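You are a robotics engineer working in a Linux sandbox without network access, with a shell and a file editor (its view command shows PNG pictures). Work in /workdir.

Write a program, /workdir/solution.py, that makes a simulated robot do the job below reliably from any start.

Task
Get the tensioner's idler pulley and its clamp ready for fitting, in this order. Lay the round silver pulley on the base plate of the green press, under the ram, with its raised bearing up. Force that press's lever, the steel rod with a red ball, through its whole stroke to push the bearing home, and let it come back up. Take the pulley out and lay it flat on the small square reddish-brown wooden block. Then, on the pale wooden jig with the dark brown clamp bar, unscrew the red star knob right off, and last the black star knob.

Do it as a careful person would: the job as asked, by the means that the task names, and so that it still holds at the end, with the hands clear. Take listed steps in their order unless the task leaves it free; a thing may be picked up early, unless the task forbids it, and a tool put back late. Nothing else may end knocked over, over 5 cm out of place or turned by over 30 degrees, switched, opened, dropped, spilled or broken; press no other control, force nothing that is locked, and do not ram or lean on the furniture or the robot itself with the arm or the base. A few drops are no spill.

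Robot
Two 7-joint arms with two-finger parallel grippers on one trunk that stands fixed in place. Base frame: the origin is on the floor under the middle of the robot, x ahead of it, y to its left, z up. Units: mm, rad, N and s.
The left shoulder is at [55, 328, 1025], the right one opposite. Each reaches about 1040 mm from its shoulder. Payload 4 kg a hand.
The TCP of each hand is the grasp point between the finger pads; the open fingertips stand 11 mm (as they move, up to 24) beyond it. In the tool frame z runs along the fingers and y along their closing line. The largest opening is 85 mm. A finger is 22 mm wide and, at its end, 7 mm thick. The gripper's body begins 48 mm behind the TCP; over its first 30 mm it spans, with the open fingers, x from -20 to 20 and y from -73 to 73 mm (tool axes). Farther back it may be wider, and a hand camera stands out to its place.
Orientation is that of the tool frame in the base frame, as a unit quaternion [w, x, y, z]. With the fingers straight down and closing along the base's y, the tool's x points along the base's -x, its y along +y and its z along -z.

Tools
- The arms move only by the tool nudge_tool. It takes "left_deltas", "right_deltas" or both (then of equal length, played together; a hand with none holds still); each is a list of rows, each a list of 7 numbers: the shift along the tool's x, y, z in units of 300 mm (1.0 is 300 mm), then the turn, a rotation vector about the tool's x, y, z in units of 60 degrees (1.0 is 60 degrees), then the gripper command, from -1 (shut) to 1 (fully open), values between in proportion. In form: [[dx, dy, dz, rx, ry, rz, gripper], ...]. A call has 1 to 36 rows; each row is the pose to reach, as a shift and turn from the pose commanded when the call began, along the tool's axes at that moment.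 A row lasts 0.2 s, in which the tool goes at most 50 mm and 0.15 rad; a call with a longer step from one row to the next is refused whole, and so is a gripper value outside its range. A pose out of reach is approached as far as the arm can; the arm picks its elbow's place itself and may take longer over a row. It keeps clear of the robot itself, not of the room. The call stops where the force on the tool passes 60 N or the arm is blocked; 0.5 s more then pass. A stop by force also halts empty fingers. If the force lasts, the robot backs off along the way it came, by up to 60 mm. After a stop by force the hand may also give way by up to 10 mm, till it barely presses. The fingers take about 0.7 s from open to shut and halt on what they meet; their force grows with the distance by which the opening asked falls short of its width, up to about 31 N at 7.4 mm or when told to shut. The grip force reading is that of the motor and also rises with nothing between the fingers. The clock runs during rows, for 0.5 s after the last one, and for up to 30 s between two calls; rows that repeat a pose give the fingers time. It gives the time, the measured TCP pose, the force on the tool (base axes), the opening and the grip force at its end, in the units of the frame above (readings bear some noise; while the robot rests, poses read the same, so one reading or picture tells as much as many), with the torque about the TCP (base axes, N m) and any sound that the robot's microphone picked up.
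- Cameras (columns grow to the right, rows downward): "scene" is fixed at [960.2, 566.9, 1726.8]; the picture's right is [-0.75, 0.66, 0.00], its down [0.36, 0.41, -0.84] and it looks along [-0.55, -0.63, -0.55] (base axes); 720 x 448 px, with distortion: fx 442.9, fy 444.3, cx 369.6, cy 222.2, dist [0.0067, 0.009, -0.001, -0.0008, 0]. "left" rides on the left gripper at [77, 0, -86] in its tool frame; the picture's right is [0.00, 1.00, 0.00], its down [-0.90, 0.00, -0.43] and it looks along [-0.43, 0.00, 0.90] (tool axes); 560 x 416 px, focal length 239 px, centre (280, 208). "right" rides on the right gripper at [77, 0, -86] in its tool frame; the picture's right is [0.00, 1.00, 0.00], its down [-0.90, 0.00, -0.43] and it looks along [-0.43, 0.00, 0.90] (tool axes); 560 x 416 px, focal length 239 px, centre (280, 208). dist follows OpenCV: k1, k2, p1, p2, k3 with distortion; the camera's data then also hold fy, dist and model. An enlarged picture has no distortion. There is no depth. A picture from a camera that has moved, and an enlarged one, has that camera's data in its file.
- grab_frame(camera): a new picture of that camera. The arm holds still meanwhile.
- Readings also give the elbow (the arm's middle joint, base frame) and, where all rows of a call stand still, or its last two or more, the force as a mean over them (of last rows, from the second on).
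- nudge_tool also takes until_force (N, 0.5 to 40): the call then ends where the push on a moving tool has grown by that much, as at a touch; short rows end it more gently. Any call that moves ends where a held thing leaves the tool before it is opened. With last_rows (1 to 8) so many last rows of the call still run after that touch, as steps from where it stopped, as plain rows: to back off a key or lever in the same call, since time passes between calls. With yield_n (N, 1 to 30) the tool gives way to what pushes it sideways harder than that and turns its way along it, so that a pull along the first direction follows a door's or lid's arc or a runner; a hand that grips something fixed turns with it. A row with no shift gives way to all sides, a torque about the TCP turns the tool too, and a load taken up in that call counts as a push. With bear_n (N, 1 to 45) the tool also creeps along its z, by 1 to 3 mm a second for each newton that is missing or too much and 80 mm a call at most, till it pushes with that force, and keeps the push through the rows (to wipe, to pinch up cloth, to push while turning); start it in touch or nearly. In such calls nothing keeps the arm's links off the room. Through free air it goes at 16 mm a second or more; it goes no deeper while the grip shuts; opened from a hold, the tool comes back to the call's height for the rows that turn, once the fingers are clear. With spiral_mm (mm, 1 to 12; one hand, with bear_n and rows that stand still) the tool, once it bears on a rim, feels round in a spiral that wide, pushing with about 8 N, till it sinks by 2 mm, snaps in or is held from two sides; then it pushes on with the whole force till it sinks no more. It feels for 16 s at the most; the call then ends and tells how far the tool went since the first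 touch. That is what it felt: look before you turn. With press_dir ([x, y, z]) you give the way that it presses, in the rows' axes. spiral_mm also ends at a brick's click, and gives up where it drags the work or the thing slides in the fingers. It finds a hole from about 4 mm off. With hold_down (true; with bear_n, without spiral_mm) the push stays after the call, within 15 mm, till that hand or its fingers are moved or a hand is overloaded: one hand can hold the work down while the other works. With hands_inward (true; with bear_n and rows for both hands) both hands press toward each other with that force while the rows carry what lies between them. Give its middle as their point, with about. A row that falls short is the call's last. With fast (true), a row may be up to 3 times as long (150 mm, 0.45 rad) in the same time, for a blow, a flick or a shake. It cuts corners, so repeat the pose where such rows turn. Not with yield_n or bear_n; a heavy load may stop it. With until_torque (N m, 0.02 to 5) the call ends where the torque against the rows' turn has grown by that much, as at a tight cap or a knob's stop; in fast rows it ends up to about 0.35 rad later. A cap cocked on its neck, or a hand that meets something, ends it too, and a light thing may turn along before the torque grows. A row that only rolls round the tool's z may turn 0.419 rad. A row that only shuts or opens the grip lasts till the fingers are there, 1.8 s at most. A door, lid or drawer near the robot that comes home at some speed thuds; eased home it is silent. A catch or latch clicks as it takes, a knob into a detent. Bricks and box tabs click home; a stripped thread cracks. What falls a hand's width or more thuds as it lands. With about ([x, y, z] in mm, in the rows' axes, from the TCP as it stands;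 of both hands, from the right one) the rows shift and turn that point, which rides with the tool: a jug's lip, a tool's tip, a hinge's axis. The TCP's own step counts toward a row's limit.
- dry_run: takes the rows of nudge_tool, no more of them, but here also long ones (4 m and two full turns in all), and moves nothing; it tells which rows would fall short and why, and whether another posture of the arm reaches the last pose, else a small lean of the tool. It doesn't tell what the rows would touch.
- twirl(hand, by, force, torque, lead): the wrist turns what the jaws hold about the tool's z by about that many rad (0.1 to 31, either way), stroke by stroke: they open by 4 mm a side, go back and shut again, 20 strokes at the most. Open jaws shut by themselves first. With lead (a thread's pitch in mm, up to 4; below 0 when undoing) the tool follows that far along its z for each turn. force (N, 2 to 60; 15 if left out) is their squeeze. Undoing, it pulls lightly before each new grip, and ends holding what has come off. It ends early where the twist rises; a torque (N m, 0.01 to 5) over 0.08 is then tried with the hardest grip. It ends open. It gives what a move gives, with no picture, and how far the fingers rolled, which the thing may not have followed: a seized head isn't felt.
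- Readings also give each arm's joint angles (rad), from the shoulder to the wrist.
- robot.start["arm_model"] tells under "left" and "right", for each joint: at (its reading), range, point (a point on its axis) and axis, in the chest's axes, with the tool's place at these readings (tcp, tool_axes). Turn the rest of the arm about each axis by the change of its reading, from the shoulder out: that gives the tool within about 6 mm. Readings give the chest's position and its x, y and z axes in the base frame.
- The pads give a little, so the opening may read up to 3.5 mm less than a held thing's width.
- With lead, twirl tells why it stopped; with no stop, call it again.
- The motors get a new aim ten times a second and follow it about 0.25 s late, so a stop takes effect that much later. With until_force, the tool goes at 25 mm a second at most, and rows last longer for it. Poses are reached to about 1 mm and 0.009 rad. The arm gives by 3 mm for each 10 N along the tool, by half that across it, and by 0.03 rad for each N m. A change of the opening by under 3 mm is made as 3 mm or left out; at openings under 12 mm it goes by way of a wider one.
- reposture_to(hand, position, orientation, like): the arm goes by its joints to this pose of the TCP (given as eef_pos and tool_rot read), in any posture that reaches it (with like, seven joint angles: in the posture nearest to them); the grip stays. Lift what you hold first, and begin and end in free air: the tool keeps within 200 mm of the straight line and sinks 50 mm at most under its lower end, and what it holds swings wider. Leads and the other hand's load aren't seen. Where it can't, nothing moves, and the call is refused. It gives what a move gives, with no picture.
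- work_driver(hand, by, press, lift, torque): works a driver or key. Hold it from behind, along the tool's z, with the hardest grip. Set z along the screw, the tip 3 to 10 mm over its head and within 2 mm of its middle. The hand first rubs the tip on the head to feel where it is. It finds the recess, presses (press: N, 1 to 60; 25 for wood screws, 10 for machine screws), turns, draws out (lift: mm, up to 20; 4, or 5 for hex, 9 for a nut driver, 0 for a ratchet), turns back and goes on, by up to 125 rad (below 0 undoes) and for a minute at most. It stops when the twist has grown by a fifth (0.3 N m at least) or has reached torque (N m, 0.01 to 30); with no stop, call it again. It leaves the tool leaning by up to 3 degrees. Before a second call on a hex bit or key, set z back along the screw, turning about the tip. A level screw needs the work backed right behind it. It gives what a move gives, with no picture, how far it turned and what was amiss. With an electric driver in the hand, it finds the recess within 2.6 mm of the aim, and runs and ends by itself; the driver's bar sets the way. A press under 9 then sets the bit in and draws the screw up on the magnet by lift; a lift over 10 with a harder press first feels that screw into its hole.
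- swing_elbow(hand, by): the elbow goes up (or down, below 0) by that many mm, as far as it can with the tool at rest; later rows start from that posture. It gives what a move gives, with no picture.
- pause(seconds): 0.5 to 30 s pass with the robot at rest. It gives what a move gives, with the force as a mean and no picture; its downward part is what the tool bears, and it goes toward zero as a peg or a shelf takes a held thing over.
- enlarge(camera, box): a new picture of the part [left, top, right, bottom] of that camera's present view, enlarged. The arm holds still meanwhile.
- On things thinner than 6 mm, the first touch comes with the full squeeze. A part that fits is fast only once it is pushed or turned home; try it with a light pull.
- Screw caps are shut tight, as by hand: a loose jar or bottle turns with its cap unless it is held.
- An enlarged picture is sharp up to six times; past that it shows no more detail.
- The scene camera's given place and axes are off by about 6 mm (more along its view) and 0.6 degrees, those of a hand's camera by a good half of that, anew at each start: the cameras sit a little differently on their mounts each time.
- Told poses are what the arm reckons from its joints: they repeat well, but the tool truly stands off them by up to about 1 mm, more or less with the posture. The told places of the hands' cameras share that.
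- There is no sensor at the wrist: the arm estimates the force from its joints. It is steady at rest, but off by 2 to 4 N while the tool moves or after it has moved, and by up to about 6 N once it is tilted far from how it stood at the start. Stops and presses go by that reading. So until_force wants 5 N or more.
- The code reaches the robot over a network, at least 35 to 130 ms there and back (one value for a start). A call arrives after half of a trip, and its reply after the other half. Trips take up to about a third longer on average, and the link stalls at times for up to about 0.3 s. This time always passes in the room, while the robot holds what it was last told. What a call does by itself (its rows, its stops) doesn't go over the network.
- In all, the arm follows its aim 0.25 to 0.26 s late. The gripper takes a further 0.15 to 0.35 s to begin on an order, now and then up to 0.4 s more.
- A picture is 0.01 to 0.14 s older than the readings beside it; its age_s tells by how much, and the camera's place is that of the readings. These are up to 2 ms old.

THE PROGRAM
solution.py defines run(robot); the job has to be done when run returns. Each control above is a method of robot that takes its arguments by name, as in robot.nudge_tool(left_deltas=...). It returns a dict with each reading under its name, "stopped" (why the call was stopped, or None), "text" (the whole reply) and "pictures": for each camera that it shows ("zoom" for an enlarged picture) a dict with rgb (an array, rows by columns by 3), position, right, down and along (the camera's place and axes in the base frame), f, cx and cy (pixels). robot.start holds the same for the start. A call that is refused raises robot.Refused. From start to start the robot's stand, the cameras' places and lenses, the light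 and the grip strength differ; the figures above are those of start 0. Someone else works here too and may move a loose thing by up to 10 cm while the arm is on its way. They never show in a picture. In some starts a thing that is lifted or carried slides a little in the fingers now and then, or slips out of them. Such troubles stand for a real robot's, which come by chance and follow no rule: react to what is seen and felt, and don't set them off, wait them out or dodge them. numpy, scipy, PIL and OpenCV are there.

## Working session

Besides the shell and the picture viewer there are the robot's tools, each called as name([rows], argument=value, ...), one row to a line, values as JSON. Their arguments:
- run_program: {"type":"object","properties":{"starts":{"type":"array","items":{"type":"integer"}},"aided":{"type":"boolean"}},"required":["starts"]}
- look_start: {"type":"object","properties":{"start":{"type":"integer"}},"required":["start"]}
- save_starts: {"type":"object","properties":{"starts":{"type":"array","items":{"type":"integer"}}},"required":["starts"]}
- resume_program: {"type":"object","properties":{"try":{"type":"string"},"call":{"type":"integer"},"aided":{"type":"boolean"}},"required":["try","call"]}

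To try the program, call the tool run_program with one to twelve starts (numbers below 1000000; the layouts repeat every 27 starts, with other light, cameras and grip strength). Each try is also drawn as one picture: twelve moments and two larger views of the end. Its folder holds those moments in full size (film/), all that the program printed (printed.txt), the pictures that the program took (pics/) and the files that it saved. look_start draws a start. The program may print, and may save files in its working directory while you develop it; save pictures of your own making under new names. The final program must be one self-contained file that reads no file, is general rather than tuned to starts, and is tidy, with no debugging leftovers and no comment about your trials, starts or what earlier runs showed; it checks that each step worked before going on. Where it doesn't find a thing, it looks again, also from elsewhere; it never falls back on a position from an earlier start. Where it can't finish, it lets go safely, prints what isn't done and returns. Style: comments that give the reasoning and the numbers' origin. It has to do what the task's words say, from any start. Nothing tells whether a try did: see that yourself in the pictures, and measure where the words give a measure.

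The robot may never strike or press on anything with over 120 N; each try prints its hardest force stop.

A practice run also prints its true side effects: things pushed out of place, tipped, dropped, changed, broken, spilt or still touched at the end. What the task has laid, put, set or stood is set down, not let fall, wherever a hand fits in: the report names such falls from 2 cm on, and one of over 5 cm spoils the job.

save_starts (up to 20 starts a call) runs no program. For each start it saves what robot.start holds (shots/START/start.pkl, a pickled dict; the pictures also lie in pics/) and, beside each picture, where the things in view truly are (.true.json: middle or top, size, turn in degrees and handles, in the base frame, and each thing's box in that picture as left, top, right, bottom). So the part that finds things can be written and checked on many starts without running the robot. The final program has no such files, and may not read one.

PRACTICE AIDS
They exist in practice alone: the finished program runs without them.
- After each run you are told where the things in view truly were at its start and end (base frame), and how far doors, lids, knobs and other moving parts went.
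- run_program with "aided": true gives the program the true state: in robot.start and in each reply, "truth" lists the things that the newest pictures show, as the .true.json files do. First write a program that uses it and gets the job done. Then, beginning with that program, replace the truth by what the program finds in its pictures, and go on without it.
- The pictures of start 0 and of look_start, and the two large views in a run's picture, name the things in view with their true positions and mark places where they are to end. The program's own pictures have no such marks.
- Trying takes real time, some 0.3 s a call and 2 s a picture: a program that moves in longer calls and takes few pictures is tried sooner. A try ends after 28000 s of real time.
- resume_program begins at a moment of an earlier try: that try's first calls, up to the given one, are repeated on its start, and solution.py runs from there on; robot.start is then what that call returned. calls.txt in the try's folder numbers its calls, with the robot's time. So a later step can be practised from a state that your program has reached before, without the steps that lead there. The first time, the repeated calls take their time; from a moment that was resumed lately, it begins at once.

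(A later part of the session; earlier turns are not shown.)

```bash
mkdir -p /workdir/dev; cd /workdir/dev; cat > base.py <<'E'
import numpy as np, cv2
from scipy.spatial.transform import Rotation as Rot
np.set_printoptions(precision=2, suppress=True, linewidth=200)
UP=np.array([0,0,1.0])
def unit(v):
    v=np.asarray(v,float); return v/np.linalg.norm(v)
def quat_R(q): return Rot.from_quat([q[1],q[2],q[3],q[0]]).as_matrix()
def R_quat(R):
    x,y,z,w=Rot.from_matrix(R).as_quat(); return [float(w),float(x),float(y),float(z)]
def rotv(v): return Rot.from_rotvec(v).as_matrix()
def logR(R): return Rot.from_matrix(R).as_rotvec()
def frame(z,x):
    z=unit(z); x=np.asarray(x,float); x=unit(x-z*(x@z)); return np.column_stack([x,np.cross(z,x),z])
def slant(az,dip):
    """tool pointing along azimuth az (deg), dip deg below level, camera on top"""
    a,d=np.radians(az),np.radians(dip)
    h=np.array([np.cos(a),np.sin(a),0])
    return frame(h*np.cos(d)-UP*np.sin(d),h*np.sin(d)+UP*np.cos(d))
class Kin:
    def __init__(s,m,chest):
        s.q0=np.array(m['at']); s.rng=np.array(m['range']); s.pt=np.array(m['point'])+chest
        s.ax=np.array([unit(a) for a in m['axis']]); s.p0=np.array(m['tcp'])+chest
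        u,_,v=np.linalg.svd(np.array(m['tool_axes']).T); s.R0=u@v
    def fk(s,q):
        R=np.eye(3); t=np.zeros(3); P=[];A=[]
        for i in range(7):
            P.append(R@s.pt[i]+t); A.append(R@s.ax[i])
            Ri=cv2.Rodrigues(s.ax[i]*(q[i]-s.q0[i]))[0]
            t=t+R@(s.pt[i]-Ri@s.pt[i]); R=R@Ri
        return R@s.p0+t,R@s.R0,np.array(P),np.array(A)
    def ik(s,p,R,q,n=60):
        q=np.array(q,float)
        for _ in range(n):
            pp,RR,P,A=s.fk(q)
            e=np.r_[(p-pp)/300,logR(R@RR.T)]
            if np.linalg.norm(e)<1e-4: return q
            J=np.vstack([np.cross(A,pp-P).T/300,A.T])
            d=J.T@np.linalg.solve(J@J.T+1e-3*np.eye(6),e)
            q=np.clip(q+d*min(1,0.4/np.abs(d).max()),s.rng[:,0],s.rng[:,1])
        return None
class Arm:
    def __init__(s,robot,hand):
        s.robot=robot; s.hand=hand; s.last=robot.start; s.g=float(np.clip(robot.start[hand+'_finger_gap']/42.5-1,-1,1))
    def get(s,k): return np.array(s.last[s.hand+'_'+k])
    @property
    def p(s): return s.get('eef_pos')
    @property
    def R(s): return quat_R(s.get('tool_rot'))
    def rows(s,way,step=45,turn=0.14,g=None):
        p0,R0=s.p,s.R; pa,Ra=p0,R0; rows=[]
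        if g is not None: s.g=g
        for p,R in way:
            p=np.asarray(p,float); w=logR(Ra.T@R)
            n=max(1,int(np.ceil(max(np.linalg.norm(p-pa)/step,np.linalg.norm(w)/turn))))
            for i in range(1,n+1):
                pi=pa+(p-pa)*i/n; Ri=Ra@rotv(w*i/n)
                rows.append([*map(float,R0.T@(pi-p0)/300),*map(float,logR(R0.T@Ri)/(np.pi/3)),s.g])
            pa,Ra=p,R
        return rows
    def go(s,way,step=45,turn=0.14,g=None,**kw):
        r=s.robot.nudge_tool(**{s.hand+'_deltas':s.rows(way,step,turn,g)},**kw); s.last=r
        s.say('go',way[-1][0]); return r
    def say(s,what,p=None):
        r=s.last
        print(s.hand,what,'t=%.1f'%r['time_s'],'p',s.p,'err',None if p is None else s.p-p,'F',s.get('wrist_force'),'T',s.get('ft_torque'),'gap',s.get('finger_gap'),s.get('grip_force'),'q',s.get('joint angles'),'el',s.get('elbow'),r['stopped'])
    def grip(s,g):
        s.g=g; s.last=s.robot.nudge_tool(**{s.hand+'_deltas':[[0,0,0,0,0,0,g]]}); s.say('grip'); return s.last
    def repost(s,p,R,like=None):
        kw={} if like is None else {'like':[float(v) for v in like]}
        s.last=s.robot.reposture_to(hand=s.hand,position=[float(v) for v in p],orientation=R_quat(R),**kw); s.say('repost',p); return s.last
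def truth(r,name):
    return [t for t in r['truth'] if t['name']==name]
E
cat > kin0.py <<'E'
from base import *
import pickle
st=pickle.load(open('../shots/0/start.pkl','rb'))
K={h:Kin(st['arm_model'][h],np.array(st['chest position'])) for h in('left','right')}
rng=np.random.default_rng(0)
def sols(h,p,R,n=40):
    k=K[h]; out=[]
    for i in range(n):
        q=k.ik(np.array(p,float),R,rng.uniform(k.rng[:,0],k.rng[:,1]))
        if q is None: continue
        m=np.minimum(q-k.rng[:,0],k.rng[:,1]-q).min()
        out.append((np.abs(q-k.q0).sum(),m,q,k.fk(q)[2][3]))
    out.sort(key=lambda a:a[0])
    return out
if __name__=='__main__':
  for h,p,R in [('left',[730,-60,951],slant(-90,25)),('left',[730,-60,951],slant(-60,25)),('left',[730,60,1000],slant(-90,5)),('right',[680,-167,1313],slant(0,0)),('right',[570,-75,1050],slant(0,40))]:
    print(h,p)
    for d,m,q,e in sols(h,p,R)[:4]: print('  %.2f %.2f'%(d,m),q,e)
  print(slant(180,90))
E
python3 kin0.py
```

```text
left [730, -60, 951]
  9.50 0.72 [-0.12  1.37 -1.16  0.76 -0.    1.01  1.44] [ 467.    389.75 1114.7 ]
  9.50 0.72 [-0.12  1.35 -1.1   0.76 -0.08  1.01  1.47] [ 465.77  386.14 1122.22]
  10.22 0.60 [-0.12  1.6  -1.86  0.76  0.83  1.12  1.11] [ 476.04  395.53 1020.41]
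  10.28 0.73 [-0.02  1.23 -0.62  0.77 -0.62  1.08  1.69] [ 455.05  345.44 1169.47]
left [730, -60, 951]
  7.03 0.26 [-2.38 -1.77 -1.02  1.44  0.08 -1.78 -2.03] [350.93  39.   936.14]
  7.04 0.26 [-2.44 -1.86 -0.84  1.44 -0.09 -1.78 -2.18] [362.12  65.09 899.45]
  8.38 0.48 [-2.58 -0.95 -2.52  1.44  1.17 -1.09 -1.07] [ 341.3   132.16 1267.95]
  8.84 0.21 [-2.75 -0.88 -2.84  1.45  1.29 -0.9  -0.98] [ 354.49  188.37 1290.56]
left [730, 60, 1000]
  9.76 0.80 [-0.33  1.37 -0.93  0.83 -0.62  1.22  1.86] [ 446.2   471.56 1114.65]
  9.89 0.50 [-0.37  1.7  -1.89  0.83  0.47  1.17  1.38] [445.54 492.67 976.86]
  10.33 0.05 [-3.01 -1.28 -2.44  0.84  1.09 -1.91 -1.15] [ 458.31  259.07 1141.91]
  10.79 0.40 [-0.36  1.71 -1.91  0.83 -2.65 -1.17 -1.77] [445.54 491.93 974.36]
right [680, -167, 1313]
  5.22 0.72 [-1.67 -0.63 -1.48  1.81  0.53 -0.34 -1.14] [  73.17  -76.64 1360.74]
  7.47 0.57 [-0.45  0.88 -1.82  1.81  2.41  1.47 -1.54] [ 342.42 -479.82 1298.93]
  7.80 0.47 [-0.4   0.98 -1.92  1.81  2.48  1.57 -1.43] [ 373.56 -477.56 1264.14]
  8.19 0.71 [-1.69 -0.78 -1.33  1.81 -2.34  0.46  1.59] [  86.98  -31.32 1320.2 ]
right [570, -75, 1050]
  5.13 0.65 [-1.75 -0.41 -2.19  1.88  0.48  0.29 -1.03] [  75.19 -157.89 1408.82]
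  5.17 0.65 [-1.85 -0.36 -2.35  1.88  0.72  0.33 -1.24] [  87.12 -177.18 1416.27]
  6.91 0.35 [-0.11  0.99 -1.7   1.88  1.83  1.7  -1.76] [ 403.85 -380.98 1262.53]
  6.94 0.26 [-1.93 -1.62 -0.59  1.89 -1.83  1.78  0.47] [202.31  65.27 999.69]
[[-1.  0. -0.]
 [ 0.  1.  0.]
 [ 0.  0. -1.]]
```

```bash
cd /workdir; cat > dev/e1.py <<'E'
def run(robot):
    L=Arm(robot,'left'); Rr=Arm(robot,'right')
    rows=L.rows([([620,300,1100],slant(-70,20))])
    print(robot.dry_run(left_deltas=rows)['text'])
    r=L.go([([620,300,1100],slant(-70,20))]); print(r['text']); print(r.keys(), r['pictures'].keys())
    r=L.go([([730,100,980],slant(-90,5))])
    r=robot.grab_frame(camera='left'); print(r['text']); print(r.keys())
    r=robot.enlarge(camera='left',box=[140,0,420,208]); print(r['text'], {k:v for k,v in r['pictures']['zoom'].items() if k!='rgb'}, r['pictures']['zoom']['rgb'].shape)
    r=L.go([([620,200,1050],slant(-50,15)),([600,40,1000],slant(-40,10))])
    r=robot.grab_frame(camera='left')
    r=robot.enlarge(camera='left',box=[140,0,420,208])
    r=L.go([([560,200,1050],slant(-30,15)),([600,330,1100],slant(-30,15))])
    r=Rr.go([([420,-200,1250],slant(-90,80))])
    r=Rr.go([([480,-120,1200],slant(0,40))])
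    r=robot.grab_frame(camera='right')
    r=Rr.go([([590,-60,1040],slant(0,20))])
    r=robot.grab_frame(camera='right')
    r=robot.enlarge(camera='right',box=[140,0,420,208])
    r=robot.grab_frame(camera='scene')
    r=Rr.go([([480,-120,1200],slant(0,40))])
E
cat dev/base.py dev/e1.py > solution.py
```

```text
(no output)
```

run_program(starts=[0], aided=true)

```text
start 0: the program ran to its end; ended at 17 s after 17 calls; force stops 0; side effects: none; picture: runs/003_start0/film.png
truly, at the start (base frame, mm): idler pulley middle [570.0, -75.0, 911.0], turned 0.0 degrees; arbor press anvil top [730.0, -60.0, 940.0], turned 180.0 degrees; arbor press lever middle [680.0, -129.0, 1191.0], turned to -0.0 degrees (shut 0.0, open 115.0); cherry foot block middle [590.0, 60.0, 912.0], turned 0.0 degrees; clamping jig middle [420.0, 160.0, 920.0], turned 90.0 degrees; vise handle middle [390.0, -306.0, 950.0], turned to 0.0 degrees (shut 0.0, open 4080.0); vise jaw middle [390.0, -211.0, 963.0], slid to 0.0 (shut 0.0, open 68.0); steel flat bar middle [350.0, 360.0, 904.0], turned 0.0 degrees; star knob middle [420.0, 206.0, 941.0], turned 90.0 degrees; mill file middle [450.0, 440.0, 911.0], turned 0.0 degrees; jig clamp bar middle [420.0, 160.0, 923.0], turned 90.0 degrees; star knob middle [420.0, 116.0, 941.0], turned 90.0 degrees; pulley bearing middle [570.0, -75.0, 926.0], slid to 0.0 (shut 0.0, open 10.0)
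truly, at the end (base frame, mm): idler pulley middle [570.0, -75.0, 911.0], turned 0.0 degrees; arbor press anvil top [730.0, -60.0, 940.0], turned 180.0 degrees; arbor press lever middle [680.0, -129.0, 1191.0], turned to -0.0 degrees (shut 0.0, open 115.0); cherry foot block middle [590.0, 60.0, 912.0], turned 0.0 degrees; clamping jig middle [420.0, 160.0, 920.0], turned 90.0 degrees; star knob middle [420.0, 206.0, 941.0], turned 90.0 degrees; steel flat bar middle [350.0, 360.0, 904.0], turned 0.0 degrees; mill file middle [450.0, 440.0, 911.0], turned 0.0 degrees; jig clamp bar middle [420.0, 160.0, 923.0], turned 90.0 degrees; star knob middle [420.0, 116.0, 941.0], turned 90.0 degrees; vise jaw middle [390.0, -211.0, 963.0], slid to 0.0 (shut 0.0, open 68.0); arbor press ram middle [730.0, -60.0, 1117.0], slid to -0.0 (shut 0.0, open 40.0); pulley bearing middle [570.0, -75.0, 926.0], slid to 0.0 (shut 0.0, open 10.0); vise handle middle [390.0, -306.0, 950.0], turned to 0.0 degrees (shut 0.0, open 4080.0)
truly, parts that move: arbor press lever turns from 0 (shut) to 115 (open) degrees: -0 at the start, -0 to -0 on the way, -0 at the end; vise handle turns from 0 (shut) to 4080 (open) degrees: 0 at the start, 0 to 0 on the way, 0 at the end; vise jaw slides from 0 (shut) to 68 (open) mm: 0 at the start, 0 to 0 on the way, 0 at the end; pulley bearing slides from 0 (shut) to 10 (open) mm: 0 at the start, 0 to 0 on the way, 0 at the end; arbor press ram slides from 0 (shut) to 40 (open) mm: -0 at the start, -0 to -0 on the way, -0 at the end; rivet press lever turns from 0 (shut) to 92 (open) degrees: -0 at the start, -0 to -0 on the way, -0 at the end; rivet press ram slides from 0 (shut) to 32 (open) mm: -0 at the start, -0 to -0 on the way, -0 at the end
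rip_force: 0.2
right_joint angles: [-1.915, -0.384, -1.333, 1.569, -0.374, 1.66, -2.576]
right_elbow: [105.9, -173.1, 1413.0]
left joints allow a turn about the tool's z of: [6.283, 0.0]
chest position: [0.1, -0.0, 1024.8]
chest axes: [[1.0, 0.0, 0.0], [0.0, 1.0, 0.0], [0.0, 0.0, 1.0]]
dict_keys(['stopped', 'text', 'time_s', 'left_eef_pos', 'left_tool_rot', 'left_wrist_force', 'left_ft_torque', 'left_finger_gap', 'left_grip_force', 'left_joint angles', 'left_elbow', 'left hand out of reach, approached as far as the arm can', 'right_eef_pos', 'right_tool_rot', 'right_wrist_force', 'right_ft_torque', 'right_finger_gap', 'right_grip_force', 'right_joint angles', 'right_elbow', "left joints allow a turn about the tool's z of", 'chest position', 'chest axes', 'truth', 'pictures']) dict_keys([])
left go t=2.9 p [ 464.4  321.2 1115.4] err [-265.6  221.2  135.4] F [-0.8  1.6 -1.2] T [-0.3   0.03  0.14] gap 85.3 0.0 q [-2.85 -0.57 -2.    1.26 -0.78  2.05 -3.06] el [ 278.   251.  1376.1] None
taken
dict_keys(['stopped', 'text', 'taken', 'truth', 'pictures'])
2.00 times; it has an f, cx and cy of its own {'position': array([ 416.1,  324.1, 1219.4]), 'right': array([-0.59,  0.75, -0.3 ]), 'down': array([0.78, 0.63, 0.03]), 'along': array([ 0.21, -0.21, -0.95]), 'f': 478.0, 'cx': 280.0, 'cy': 416.0, 'age_s': 0.033} (416, 560, 3)
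left go t=3.9 p [ 464.7  319.8 1113.8] err [-135.3  279.8  113.8] F [-0.5  0.7 -1. ] T [-0.22 -0.05 -0.05] gap 85.3 0.2 q [-2.86 -0.57 -2.    1.28 -0.79  2.04 -3.06] el [ 278.1  251.2 1377. ] None
left go t=4.9 p [ 465.4  319.6 1112.9] err [-134.6  -10.4   12.9] F [ 0.5  1.  -1.5] T [-0.26  0.23 -0.09] gap 85.3 0.1 q [-2.86 -0.57 -2.    1.28 -0.8   2.04 -3.06] el [ 279.   252.9 1376. ] None
right go t=8.2 p [ 420.4 -200.5 1250.4] err [ 0.4 -0.5  0.4] F [-0.7 -0.7 -1.7] T [ 0.12 -0.17 -0.05] gap 85.3 0.0 q [-2.27 -0.35 -2.3   0.86 -0.1   2.05 -1.67] el [ 144.1 -205.9 1418. ] None
right go t=11.6 p [ 479.5 -119.4 1200. ] err [-0.5  0.6  0. ] F [-3.2 -3.1  1.4] T [ 0.1  -0.23  0.26] gap 85.3 0.0 q [-1.58  0.07 -2.43  1.77  0.85  0.94 -1.18] el [  42.9 -356.8 1444.9] None
right go t=14.1 p [ 590.4  -60.1 1040. ] err [ 0.4 -0.1  0. ] F [-3.4 -3.8  3. ] T [0.1  0.18 0.47] gap 85.3 0.0 q [-1.95 -0.5  -2.59  2.07  2.1   0.62 -2.74] el [ 120.1 -133.1 1392. ] None
right go t=17.0 p [ 480.3 -120.3 1199.9] err [ 0.3 -0.3 -0.1] F [-3.5 -0.7  1.5] T [ 0.05 -0.26  0.03] gap 85.3 0.0 q [-1.52  0.09 -2.37  1.77  0.84  0.94 -1.17] el [  45.1 -363.  1444. ] None
```

```bash
cd /workdir; ls runs/003_start0 runs/003_start0/pics; head -c 1500 runs/003_start0/printed.txt; cat runs/003_start0/calls.txt | cut -c1-150
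```

```text
runs/003_start0:
calls.txt
film
film.png
pics
printed.txt
solution.py

runs/003_start0/pics:
000_left.json
000_left.png
000_right.json
000_right.png
000_scene.json
000_scene.png
004_left.json
004_left.png
005_zoom.json
005_zoom.png
007_left.json
007_left.png
008_zoom.json
008_zoom.png
013_right.json
013_right.png
016_right.json
016_right.png
017_zoom.json
017_zoom.png
018_scene.json
018_scene.png
left hand would fall short: row 6, 7, 8, 9, 10, 11, 12, 13, 14, 15, 16 (row 6: joint 6, 7 at its end (1 is at the shoulder); short by 3.0 mm and 0.035 rad; another posture of the arm reaches the last pose)
left go t=2.1 p [ 462.8  322.1 1118. ] err [-157.2   22.1   18. ] F [ 0.9  0.1 -1.1] T [-0.14  0.22 -0.04] gap 85.3 0.2 q [-2.86 -0.56 -2.    1.26 -0.77  2.05 -3.06] el [ 276.   252.1 1378. ] None
time_s: 2.1
left_eef_pos: [462.8, 322.1, 1118.0]
left_tool_rot: [-0.142, -0.291, 0.924, -0.204]
left_wrist_force: [0.9, 0.1, -1.1]
left_ft_torque: [-0.14, 0.22, -0.04]
left_finger_gap: 85.3
left_grip_force: 0.2
left_joint angles: [-2.857, -0.562, -2.002, 1.258, -0.771, 2.053, -3.06]
left_elbow: [276.0, 252.1, 1378.0]
left hand out of reach, approached as far as the arm can: row 6 (row 6: joint 6, 7 at its end (1 is at the shoulder); short by 3.0 mm and 0.035 rad)
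right_eef_pos: [373.5, -335.3, 1128.9]
right_tool_rot: [0.0, 0.0, 1.0, -0.001]
right_wrist_force: [-1.7, -0.1, -1.2]
right_ft_torque: [0.0, -0.47, -0.02]
right_finger_gap: 85.3
right_grip_force: 0.2
right_joint angles: [-1.915, -0.384, -1.333, 1.569, -0.374, 1.66, -2.576]
right_elbow: [105.9, -173.1, 1413.0]
left joints allow a turn about the tool's z of: [6.283, 0.0]
chest position: [0.1, -0.0, 1024.8]
chest axes: [[1.0, 0.0, 0.0], [0.0, 1.0, 0.0], [0.0, 0.0, 1.0]]
dict_keys(['stopped', 'text', 'time_s', 'left_eef_pos', 'left_tool_rot', 'left_wrist_force', 'left_ft_torque', 'left_finger_gap', 'left_grip_force', 'left_joi1 0.1 s dry_run
2 2.1 s nudge_tool
3 2.9 s nudge_tool
4 3.0 s grab_frame
5 3.1 s enlarge
6 3.9 s nudge_tool
7 4.0 s grab_frame
8 4.1 s enlarge
9 4.9 s nudge_tool
10 8.2 s nudge_tool
11 11.6 s nudge_tool
12 11.7 s grab_frame
13 14.1 s nudge_tool
14 14.2 s grab_frame
15 14.3 s enlarge
16 14.4 s grab_frame
17 17.0 s nudge_tool
```

```bash
cd /workdir; cat > dev/mont.py <<'E'
import sys
from PIL import Image
out=sys.argv[1]; cols=int(sys.argv[2]); sc=float(sys.argv[3]); fs=sys.argv[4:]
ims=[Image.open(f).convert('RGB') for f in fs]
w=int(max(i.width for i in ims)*sc); h=int(max(i.height for i in ims)*sc)
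M=Image.new('RGB',(w*cols,h*((len(ims)+cols-1)//cols)))
for k,i in enumerate(ims): M.paste(i.resize((int(i.width*sc),int(i.height*sc)),Image.LANCZOS),((k%cols)*w,(k//cols)*h))
M.save(out)
E
P=runs/003_start0/pics; python3 dev/mont.py pics/z.png 2 1.25 $P/013_right.png $P/016_right.png $P/017_zoom.png $P/018_scene.png
```

```text
(no output)
```

View /workdir/pics/z.png

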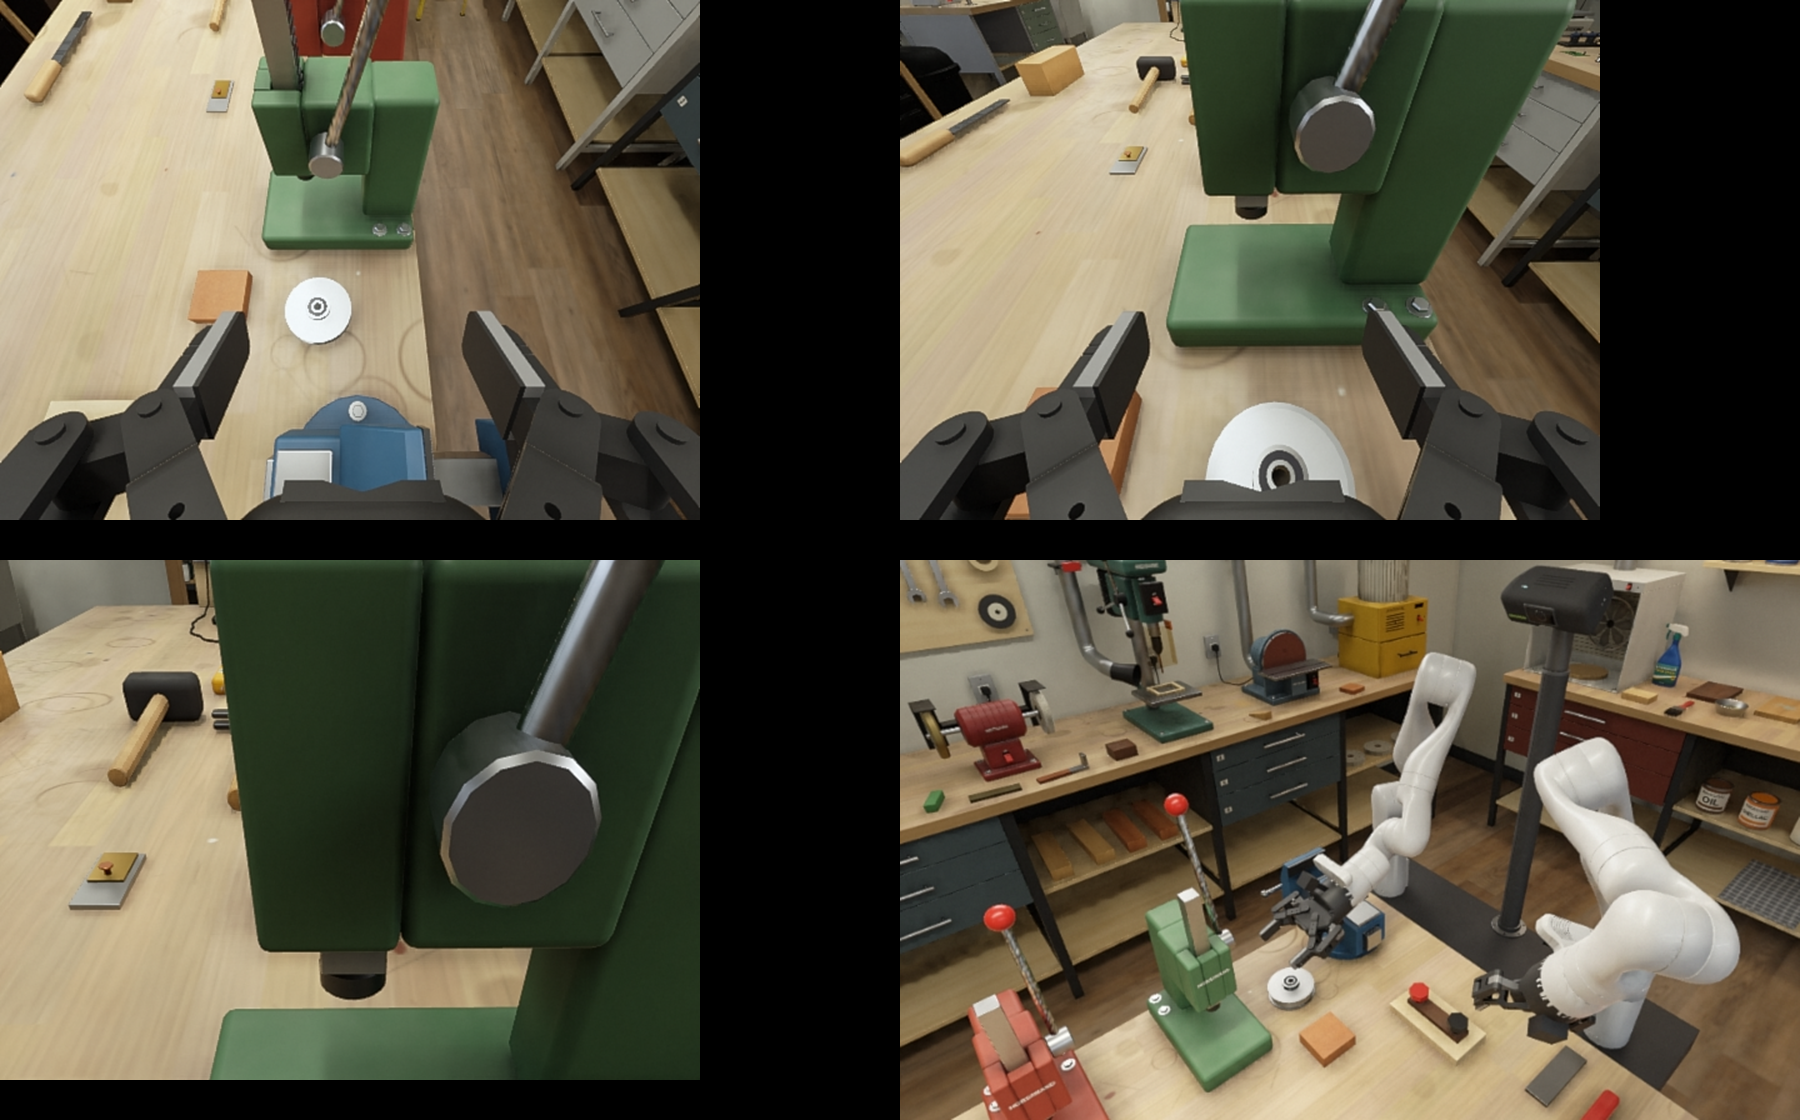

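```bash
cd /workdir/dev; cat > cam.py <<'E'
import json, numpy as np, cv2
from PIL import Image
np.set_printoptions(precision=1, suppress=True, linewidth=200)
def load(f):
    d=json.load(open(f.replace('.png','.json')))
    for k in('position','right','down','along'): d[k]=np.array(d[k])
    d['rgb']=np.array(Image.open(f).convert('RGB')); return d
def ray(c,u,v): return c['along']+c['right']*(u-c['cx'])/c['f']+c['down']*(v-c['cy'])/c.get('fy',c['f'])
def hit(c,u,v,ax,val):
    r=ray(c,u,v); return c['position']+r*(val-c['position'][ax])/r[ax]
def proj(c,P):
    d=np.asarray(P,float)-c['position']; z=d@c['along']
    return np.stack([c['cx']+c['f']*(d@c['right'])/z,c['cy']+c.get('fy',c['f'])*(d@c['down'])/z],-1)
E
python3 -c "
from cam import *
c=load('../runs/003_start0/pics/016_right.png'); a=load('../runs/003_start0/pics/013_right.png'); z=load('../runs/003_start0/pics/017_zoom.png')
print(c['position'],a['position'])
for n,u,v,ax,val in [('plate near front',214.4,257.6,2,940),('far front',228.8,180.8,2,940),('foot',217.6,276,2,900),('col front',354.4,226.4,2,940),('col front far',344,193,2,940),('col back',420,226.4,2,940),('base back',430,257.6,2,940),('head bottom front',243.2,155.2,0,700),('head bottom front',243.2,155.2,0,695)]: print(n,hit(c,u,v,ax,val))
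for n,u,v,ax,val in [('nose l',321/1.25,(985-560)/1.25,0,730),('nose r',386/1.25,(985-560)/1.25,0,730),('nose bottom',353/1.25,(997-560)/1.25,0,720),('hub',520/1.25,(820-560)/1.25,0,665)]: print(n,hit(z,u,v,ax,val))
for n,u,v,ax,val in [('head top front near',252/1.25,91/1.25,0,700),('head top back near',438/1.25,93/1.25,0,700),('head bottom',272/1.25,174/1.25,0,700),('hub',326/1.25,162/1.25,0,665),('pulley',318/1.25,310/1.25,2,922),('pulley l',285/1.25,310/1.25,2,922),('pulley r',352/1.25,310/1.25,2,922),('plate',262/1.25,236/1.25,2,940),('plate',413/1.25,236/1.25,2,940)]: print(n,hit(a,u,v,ax,val))
"

```

```text
[ 535.6  -59.  1141.4] [ 463.4 -118.6 1313.6]
plate near front [667.3   4.8 940. ]
far front [787.4   7.8 940. ]
foot [669.5   9.5 900. ]
col front [ 706.2 -142.2  940. ]
col front far [ 761.6 -141.6  940. ]
col back [ 705.6 -214.5  940. ]
base back [ 665.5 -207.4  940. ]
head bottom front [ 700.   -30.8 1035.8]
head bottom front [ 695.   -31.7 1039. ]
nose l [730.  -48.8 999.2]
nose r [730.  -74.7 999.1]
nose bottom [ 720.   -61.4 1000.8]
hub [ 665.   -96.4 1089.7]
head top front near [ 700.   -36.  1142.2]
head top back near [ 700.  -194.8 1140.1]
head bottom [ 700.   -28.3 1038. ]
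hub [ 665.   -96.6 1095.4]
pulley [568.9 -76.3 922. ]
pulley l [569.  -32.1 922. ]
pulley r [ 568.8 -121.8  922. ]
plate [672.1   6.2 940. ]
plate [ 671.6 -209.3  940. ]
```

```bash
cd /workdir/dev; cat > kin1.py <<'E'
from kin0 import *
k=K['left']
seed=np.array([0,0.6,0,1.6,0,0.5,1.57])
for A in ([730,-60],[680,-160],[730,-10],[780,-60]):
    A=np.array(A+[940.])
    print('anvil',A)
    for n,p,R in [('home',[560,300,1100],slant(-45,45)),('pick',A+[-160,-15,-23],slant(-25,20)),('pick2',A+[-160,-15,-23],slant(-90,45)),('top',A+[-160,-15,-23],slant(-45,90)),('press',A+[0,0,17],slant(-90,20)),('press80',A+[0,0,17],slant(-80,20)),('front',A+[0,130,25],slant(-90,20)),('block',A+[-140,120,2],slant(-70,20)),('knob',A+[-310,176,5],slant(0,90))]:
        q=k.ik(np.array(p,float),R,seed)
        print('  ',n,q,None if q is None else k.fk(q)[2][3])
E
python3 kin1.py
```

```text
anvil [730. -60. 940.]
   home [-0.64  0.2  -0.35  1.77 -0.79  0.94  1.5 ] [ 122.83  383.65 1437.47]
   pick [ 0.29  1.   -0.83  2.09 -0.54 -1.31  0.74] [ 398.26  236.44 1257.32]
   pick2 [ 0.05  0.85 -0.54  1.44 -0.54  0.69  1.58] [ 372.67  319.48 1306.46]
   top [ 0.78  0.95  0.32  0.79 -0.26  1.44  0.23] [ 308.2    93.81 1269.31]
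   press [-0.06  1.26 -0.68  0.78 -0.65  1.07  1.75] [ 458.96  360.47 1155.73]
   press80 [-0.14  1.18 -0.75  1.08 -0.74  0.75  1.83] [ 442.76  390.19 1189.46]
   front [-0.26  1.23 -0.67  0.83 -0.63  1.24  1.81] [ 440.96  438.52 1167.37]
   block [-0.68  1.18 -1.16  1.89 -1.03  0.2   2.38] [ 356.12  579.2  1190.58]
   knob [ 0.96  0.4   0.59  1.77 -0.25  1.05 -0.28] [ 160.47  198.38 1411.75]
anvil [ 680. -160.  940.]
   home [-0.64  0.2  -0.35  1.77 -0.79  0.94  1.5 ] [ 122.83  383.65 1437.47]
   pick [ 0.72  0.92 -0.56  1.91 -0.78 -1.21  0.62] [ 313.88  115.27 1282.93]
   pick2 [ 0.27  0.84 -0.52  1.44 -0.55  0.55  1.44] [ 361.33  253.35 1308.57]
   top [ 0.9   1.07  0.32  0.52 -0.28  1.58  0.04] [ 293.38   42.98 1225.62]
   press [ 0.05  1.22 -0.73  0.95 -0.69  0.84  1.77] [ 453.25  317.88 1174.63]
   press80 [-0.02  1.17 -0.84  1.2  -0.79  0.51  1.86] [ 445.4   345.32 1193.58]
   front [-0.19  1.15 -0.73  1.1  -0.7   0.96  1.87] [ 434.53  408.93 1200.11]
   block [-0.52  1.48 -1.51  2.02 -0.84 -0.37  2.29] [ 418.4   546.15 1071.33]
   knob [ 1.2   0.45  0.59  1.69 -0.27  1.08 -0.53] [ 133.67  160.73 1403.04]
anvil [730. -10. 940.]
   home [-0.64  0.2  -0.35  1.77 -0.79  0.94  1.5 ] [ 122.83  383.65 1437.47]
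   pick [ 0.12  1.05 -0.94  2.21 -0.45 -1.38  0.8 ] [ 419.88  294.72 1240.44]
   pick2 [-0.06  0.82 -0.55  1.5  -0.54  0.72  1.66] [ 365.42  353.43 1313.54]
   top [ 0.74  0.86  0.32  0.97 -0.24  1.34  0.32] [ 300.21  119.39 1298.87]
   press [-0.14  1.25 -0.68  0.82 -0.65  1.12  1.78] [ 453.24  393.2  1161.2 ]
   press80 [-0.22  1.17 -0.75  1.12 -0.74  0.81  1.86] [ 434.03  422.35 1194.55]
   front [-0.33  1.24 -0.67  0.8  -0.62  1.32  1.82] [ 434.27  463.34 1164.  ]
   block [-0.75  1.11 -1.05  1.88 -0.98  0.38  2.34] [ 327.47  591.18 1218.44]
   knob [ 0.87  0.34  0.59  1.84 -0.22  1.02 -0.19] [ 158.69  223.2  1419.77]
anvil [780. -60. 940.]
   home [-0.64  0.2  -0.35  1.77 -0.79  0.94  1.5 ] [ 122.83  383.65 1437.47]
   pick [ 0.21  1.02 -0.84  1.97 -0.49 -1.19  0.81] [ 410.67  261.39 1247.43]
   pick2 [ 0.08  0.93 -0.49  1.23 -0.49  0.81  1.54] [ 393.9   307.97 1280.2 ]
   top [ 0.68  1.11  0.31  0.42 -0.28  1.63  0.23] [ 356.83   96.34 1210.49]
   press [ 0.07  1.43 -0.63  0.27 -0.6   1.32  1.57] [ 475.96  307.75 1085.83]
   press80 [-0.05  1.26 -0.68  0.78 -0.68  0.91  1.7 ] [ 459.16  357.48 1155.77]
   front [-0.13  1.39 -0.64  0.37 -0.6   1.45  1.65] [ 468.82  391.98 1103.91]
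   block [-0.58  1.14 -1.03  1.72 -0.94  0.36  2.23] [ 372.14  546.08 1206.85]
   knob [ 0.86  0.49  0.57  1.62 -0.29  1.12 -0.21] [ 196.1   181.45 1394.35]
```

```bash
cd /workdir; cat > dev/e2.py <<'E'
def zoom_at(robot,cam,P,half):
    c=robot.grab_frame(camera=cam)['pictures'][cam]
    d=np.array(P)-c['position']; z=d@c['along']; u=c['cx']+c['f']*(d@c['right'])/z; v=c['cy']+c['f']*(d@c['down'])/z
    H,W=c['rgb'].shape[:2]; hv=half*H/W
    u=np.clip(u,half,W-half); v=np.clip(v,hv,H-hv)
    return robot.enlarge(camera=cam,box=[int(u-half),int(v-hv),int(u+half),int(v+hv)])
def tr(r,*names):
    for n in names:
        for t in truth(r,n): print('   TRUE',n,t.get('centre',t.get('top')),t.get('tilt'),t.get('yaw'),t.get('now'))
def run(robot):
    st=robot.start
    L=Arm(robot,'left'); Rr=Arm(robot,'right')
    K=Kin(st['arm_model']['left'],np.array(st['chest position']))
    A=np.array(truth(st,'arbor press anvil')[0]['top']); P=np.array(truth(st,'idler pulley')[0]['centre'])
    p=np.array([520,300,1120.]); R=slant(-90,45)
    q=K.ik(p,R,[0,0.6,0,1.6,0,0.5,1.57]); print(q)
    L.repost(p,R,q)
    zoom_at(robot,'scene',L.p-60*L.R[:,2],100)
    R=slant(-90,40)
    G=np.array([P[0],P[1],916.])
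    L.go([(G+[0,150,150],R)]); tr(robot.grab_frame(camera='left'),'idler pulley')
    L.go([(G+[0,60,40],R)]); robot.grab_frame(camera='left')
    L.go([(G+[0,25,10],R)],step=20); robot.grab_frame(camera='left')
    L.go([(G,R)],step=10); tr(robot.grab_frame(camera='left'),'idler pulley')
    zoom_at(robot,'scene',G+[0,30,40],100)
    L.grip(-1); tr(robot.grab_frame(camera='left'),'idler pulley')
    L.go([(G+[0,0,50],R)],step=20); tr(robot.grab_frame(camera='left'),'idler pulley')
    S=A+[0,44,16]
    L.go([(S+[-90,20,10],R),(S+[0,20,10],R),(S+[0,0,10],R)],step=25); tr(robot.grab_frame(camera='left'),'idler pulley')
    zoom_at(robot,'scene',S+[0,30,40],100)
    L.go([(S+[0,0,-5],R)],step=3,until_force=6); tr(robot.grab_frame(camera='left'),'idler pulley')
    L.grip(1)
    R=slant(-90,20)
    L.go([(S+[0,0,1],R)],turn=0.08); tr(robot.grab_frame(camera='left'),'idler pulley')
    L.grip(-1)
    L.go([(S+[0,0,6],R),(A+[0,0,22],R)],step=10); tr(robot.grab_frame(camera='left'),'idler pulley')
    L.go([(A+[0,0,12],R)],step=3,until_force=6); tr(robot.grab_frame(camera='left'),'idler pulley')
    zoom_at(robot,'scene',A+[0,30,40],100)
    L.grip(1)
    L.go([(L.p+[0,80,10],R)],step=20); tr(robot.grab_frame(camera='left'),'idler pulley')
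    L.go([(L.p+[0,200,60],R)]); tr(robot.grab_frame(camera='left'),'idler pulley')
E
cat dev/base.py dev/e2.py > solution.py
```

```text
(no output)
```

run_program(starts=[0], aided=true)

```text
start 0: the program ran to its end; ended at 42 s after 38 calls; force stops 0; side effects: none; picture: runs/004_start0/film.png
truly, at the start (base frame, mm): idler pulley middle [570.0, -75.0, 911.0], turned 0.0 degrees; arbor press anvil top [730.0, -60.0, 940.0], turned 180.0 degrees; arbor press lever middle [680.0, -129.0, 1191.0], turned to -0.0 degrees (shut 0.0, open 115.0); cherry foot block middle [590.0, 60.0, 912.0], turned 0.0 degrees; clamping jig middle [420.0, 160.0, 920.0], turned 90.0 degrees; vise handle middle [390.0, -306.0, 950.0], turned to 0.0 degrees (shut 0.0, open 4080.0); vise jaw middle [390.0, -211.0, 963.0], slid to 0.0 (shut 0.0, open 68.0); steel flat bar middle [350.0, 360.0, 904.0], turned 0.0 degrees; star knob middle [420.0, 206.0, 941.0], turned 90.0 degrees; mill file middle [450.0, 440.0, 911.0], turned 0.0 degrees; jig clamp bar middle [420.0, 160.0, 923.0], turned 90.0 degrees; star knob middle [420.0, 116.0, 941.0], turned 90.0 degrees; pulley bearing middle [570.0, -75.0, 926.0], slid to 0.0 (shut 0.0, open 10.0)
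truly, at the end (base frame, mm): idler pulley middle [730.0, -61.0, 951.0], turned -1.0 degrees; arbor press anvil top [730.0, -60.0, 940.0], turned 180.0 degrees; arbor press lever middle [680.0, -129.0, 1191.0], turned to -0.0 degrees (shut 0.0, open 115.0); cherry foot block middle [590.0, 60.0, 912.0], turned 0.0 degrees; clamping jig middle [420.0, 160.0, 920.0], turned 90.0 degrees; vise handle middle [390.0, -306.0, 950.0], turned to 0.0 degrees (shut 0.0, open 4080.0); vise jaw middle [390.0, -211.0, 963.0], slid to 0.0 (shut 0.0, open 68.0); pulley bearing middle [730.0, -61.0, 966.0], slid to 0.0 (shut 0.0, open 10.0); arbor press ram middle [730.0, -60.0, 1117.0], slid to -0.0 (shut 0.0, open 40.0); copper rivet middle [1010.0, 140.0, 912.0], slid to 0.0 (shut 0.0, open 5.0); hinge plate middle [1010.0, 140.0, 902.0], turned 0.0 degrees; star knob middle [420.0, 206.0, 941.0], turned 90.0 degrees; brass leaf middle [1025.0, 140.0, 907.0], turned to 0.0 degrees (shut 0.0, open 360.0); jig clamp bar middle [420.0, 160.0, 923.0], turned 90.0 degrees; star knob middle [420.0, 116.0, 941.0], turned 90.0 degrees; island bench top left drawer middle [647.0, -22.0, 784.0], slid to 0.0 (shut 0.0, open 370.0)
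truly, parts that move: arbor press lever turns from 0 (shut) to 115 (open) degrees: -0 at the start, -0 to -0 on the way, -0 at the end; vise handle turns from 0 (shut) to 4080 (open) degrees: 0 at the start, 0 to 0 on the way, 0 at the end; vise jaw slides from 0 (shut) to 68 (open) mm: 0 at the start, 0 to 0 on the way, 0 at the end; pulley bearing slides from 0 (shut) to 10 (open) mm: 0 at the start, 0 to 0 on the way, 0 at the end; arbor press ram slides from 0 (shut) to 40 (open) mm: -0 at the start, -0 to -0 on the way, -0 at the end; island bench top left drawer slides from 0 (shut) to 370 (open) mm: 0 at the start, 0 to 0 on the way, 0 at the end; island bench middle left drawer slides from 0 (shut) to 370 (open) mm: 0 at the start, 0 to 0 on the way, 0 at the end; rivet press lever turns from 0 (shut) to 92 (open) degrees: -0 at the start, -0 to -0 on the way, -0 at the end
5] F [ 1.6  1.  -3.4] T [-0.33  0.31 -0.33] gap 80.0 30.4 q [ 0.04  1.11 -0.4   0.68 -0.53  1.24  1.51] el [ 434.9  319.  1214. ] None
   TRUE idler pulley [730.0, -16.0, 959.0] 1 -1.0 None
left go t=28.4 p [730.8 -16.3 957.3] err [ 0.8 -0.3  6.3] F [ 0.   2.4 -0.3] T [-0.52  0.17 -0.07] gap 80.0 30.4 q [ 0.04  1.11 -0.41  0.7  -0.53  1.21  1.53] el [ 435.8  320.  1214.1] stopped in row 5 (left hand): the force on the tool changed by as much as was asked; the commanded pose now lies on the row's line, as far along as the tool got
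   TRUE idler pulley [731.0, -17.0, 951.0] 0 0.0 None
left grip t=29.8 p [730.9 -16.2 957.3] err None F [ 1.   1.7 -1.3] T [-0.43  0.24 -0.22] gap 85.3 0.1 q [ 0.04  1.11 -0.41  0.7  -0.53  1.21  1.53] el [ 437.   321.2 1212. ] None
left go t=31.4 p [728.6 -16.4 957.1] err [-1.4 -0.4  0.1] F [ 2.7  1.6 -1.9] T [-0.56  0.24 -0.6 ] gap 85.3 0.0 q [-0.12  1.23 -0.62  0.83 -0.71  1.13  1.8 ] el [ 452.  382. 1169.] None
   TRUE idler pulley [731.0, -17.0, 951.0] 0 -1.0 None
left grip t=33.2 p [729.5 -15.5 957.3] err None F [ 2.1  2.6 -2.7] T [-0.58  0.23 -0.62] gap 79.6 30.8 q [-0.12  1.23 -0.62  0.83 -0.71  1.13  1.8 ] el [ 451.9  383.1 1168.1] None
left go t=35.0 p [729.7 -60.1 960.2] err [-0.3 -0.1 -1.8] F [ 0.6  3.7 -4.6] T [-0.67  0.35 -0.28] gap 79.6 30.4 q [-0.04  1.25 -0.62  0.78 -0.72  1.1   1.77] el [ 457.  354. 1162.] None
   TRUE idler pulley [730.0, -61.0, 954.0] 0 -2.0 None
left go t=36.8 p [729.8 -59.9 957.4] err [-0.2  0.1  5.4] F [ 1.5  2.2 -2.1] T [-0.5   0.45 -0.24] gap 79.6 30.0 q [-0.04  1.25 -0.62  0.79 -0.72  1.08  1.77] el [ 457.   355.  1162.1] stopped in row 3 (left hand): the force on the tool changed by as much as was asked; the commanded pose now lies on the row's line, as far along as the tool got
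   TRUE idler pulley [730.0, -61.0, 951.0] 0 -1.0 None
left grip t=38.5 p [729.8 -59.9 957.5] err None F [ 1.1  2.5 -2. ] T [-0.55  0.38 -0.23] gap 85.3 0.1 q [-0.04  1.25 -0.62  0.79 -0.72  1.08  1.77] el [ 457.   355.  1162.1] None
left go t=40.1 p [729.4  20.2 967.6] err [-0.4  0.1  0.1] F [ 0.9  2.6 -2.2] T [-0.56  0.21 -0.38] gap 85.3 0.1 q [-0.17  1.22 -0.63  0.83 -0.69  1.19  1.8 ] el [ 446.9  405.1 1173.1] None
   TRUE idler pulley [730.0, -61.0, 951.0] 0 -1.0 None
left go t=41.8 p [ 729.6  220.5 1028.2] err [0.2 0.3 0.6] F [ 2.1  1.3 -2.7] T [-0.61  0.35 -0.5 ] gap 85.3 0.2 q [-0.41  1.22 -0.61  0.59 -0.64  1.6   1.73] el [ 418.8  491.8 1174. ] None
   TRUE idler pulley [730.0, -61.0, 951.0] 0 -1.0 None
```

```bash
cd /workdir; P=runs/004_start0/pics; ls $P | grep png | tr '\n' ' '; head -12 runs/004_start0/printed.txt | cut -c1-200; python3 dev/mont.py pics/z.png 2 1 $(ls $P/*zoom.png); python3 dev/mont.py pics/z2.png 4 0.85 $(ls $P/*left.png | tail -n +2)
```

```text
000_left.png 000_right.png 000_scene.png 003_scene.png 004_zoom.png 006_left.png 008_left.png 010_left.png 013_left.png 014_scene.png 015_zoom.png 017_left.png 019_left.png 022_left.png 023_scene.png 024_zoom.png 026_left.png 029_left.png 033_left.png 035_left.png 036_scene.png 037_zoom.png 040_left.png 042_left.png [-0.66  0.51 -0.46  1.29 -0.54  1.59  1.85]
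left repost t=14.0 p [ 520.2  299.8 1120.3] err [ 0.2 -0.2  0.3] F [ 0.9  1.6 -2. ] T [-0.47  0.16 -0.28] gap 85.3 0.2 q [-0.67  0.51 -0.48  1.29 -0.53  1.59  1.84] el [ 215.   461.1 1394. ] None
left go t=16.0 p [ 569.1   74.4 1066.4] err [-0.9 -0.6  0.4] F [ 2.5  2.8 -1.2] T [-0.56  0.36 -0.35] gap 85.3 0.0 q [-0.28  0.61 -0.55  1.39 -0.62  1.13  1.66] el [ 289.   403.  1370.1] None
   TRUE idler pulley [570.0, -75.0, 911.0] 0 0.0 None
left go t=17.5 p [570.2 -14.8 956.6] err [0.2 0.2 0.6] F [ 1.1  1.8 -1.7] T [-0.47  0.3  -0.27] gap 85.3 0.0 q [-0.11  0.78 -0.55  1.5  -0.66  0.8   1.76] el [ 352.1  368.8 1325.8] None
left go t=18.8 p [570.9 -50.7 925.4] err [ 0.9 -0.7 -0.6] F [ 2.   2.2 -0.8] T [-0.41  0.3  -0.46] gap 85.3 0.0 q [-0.05  0.85 -0.57  1.5  -0.68  0.7   1.78] el [ 374.   352.  1304.1] None
left go t=20.1 p [569.7 -75.  916.3] err [-0.3  0.   0.3] F [ 1.4  2.2 -1.8] T [-0.39  0.33 -0.26] gap 85.3 0.1 q [ 0.    0.87 -0.56  1.49 -0.68  0.65  1.76] el [ 379.1  336.  1299. ] None
   TRUE idler pulley [570.0, -75.0, 911.0] 0 0.0 None
left grip t=22.1 p [570.  -74.3 917.5] err None F [2.  1.6 1.4] T [-0.57  0.44 -0.37] gap 80.0 30.9 q [ 0.    0.87 -0.56  1.49 -0.68  0.65  1.75] el [ 379.1  336.  1299. ] None
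   TRUE idler pulley [570.0, -75.0, 911.0] 0 0.0 None
left go t=23.4 p [569.9 -75.5 964.8] err [-0.1 -0.5 -1.2] F [ 1.9  2.2 -3. ] T [-0.36  0.26 -0.44] gap 80.0 30.6 q [ 0.02  0.79 -0.54  1.43 -0.65  0.76  1.65] el [ 357.9  329.9 1322.1] None
   TRUE idler pulley [570.0, -76.0, 958.0] 0 -1.0 None
```

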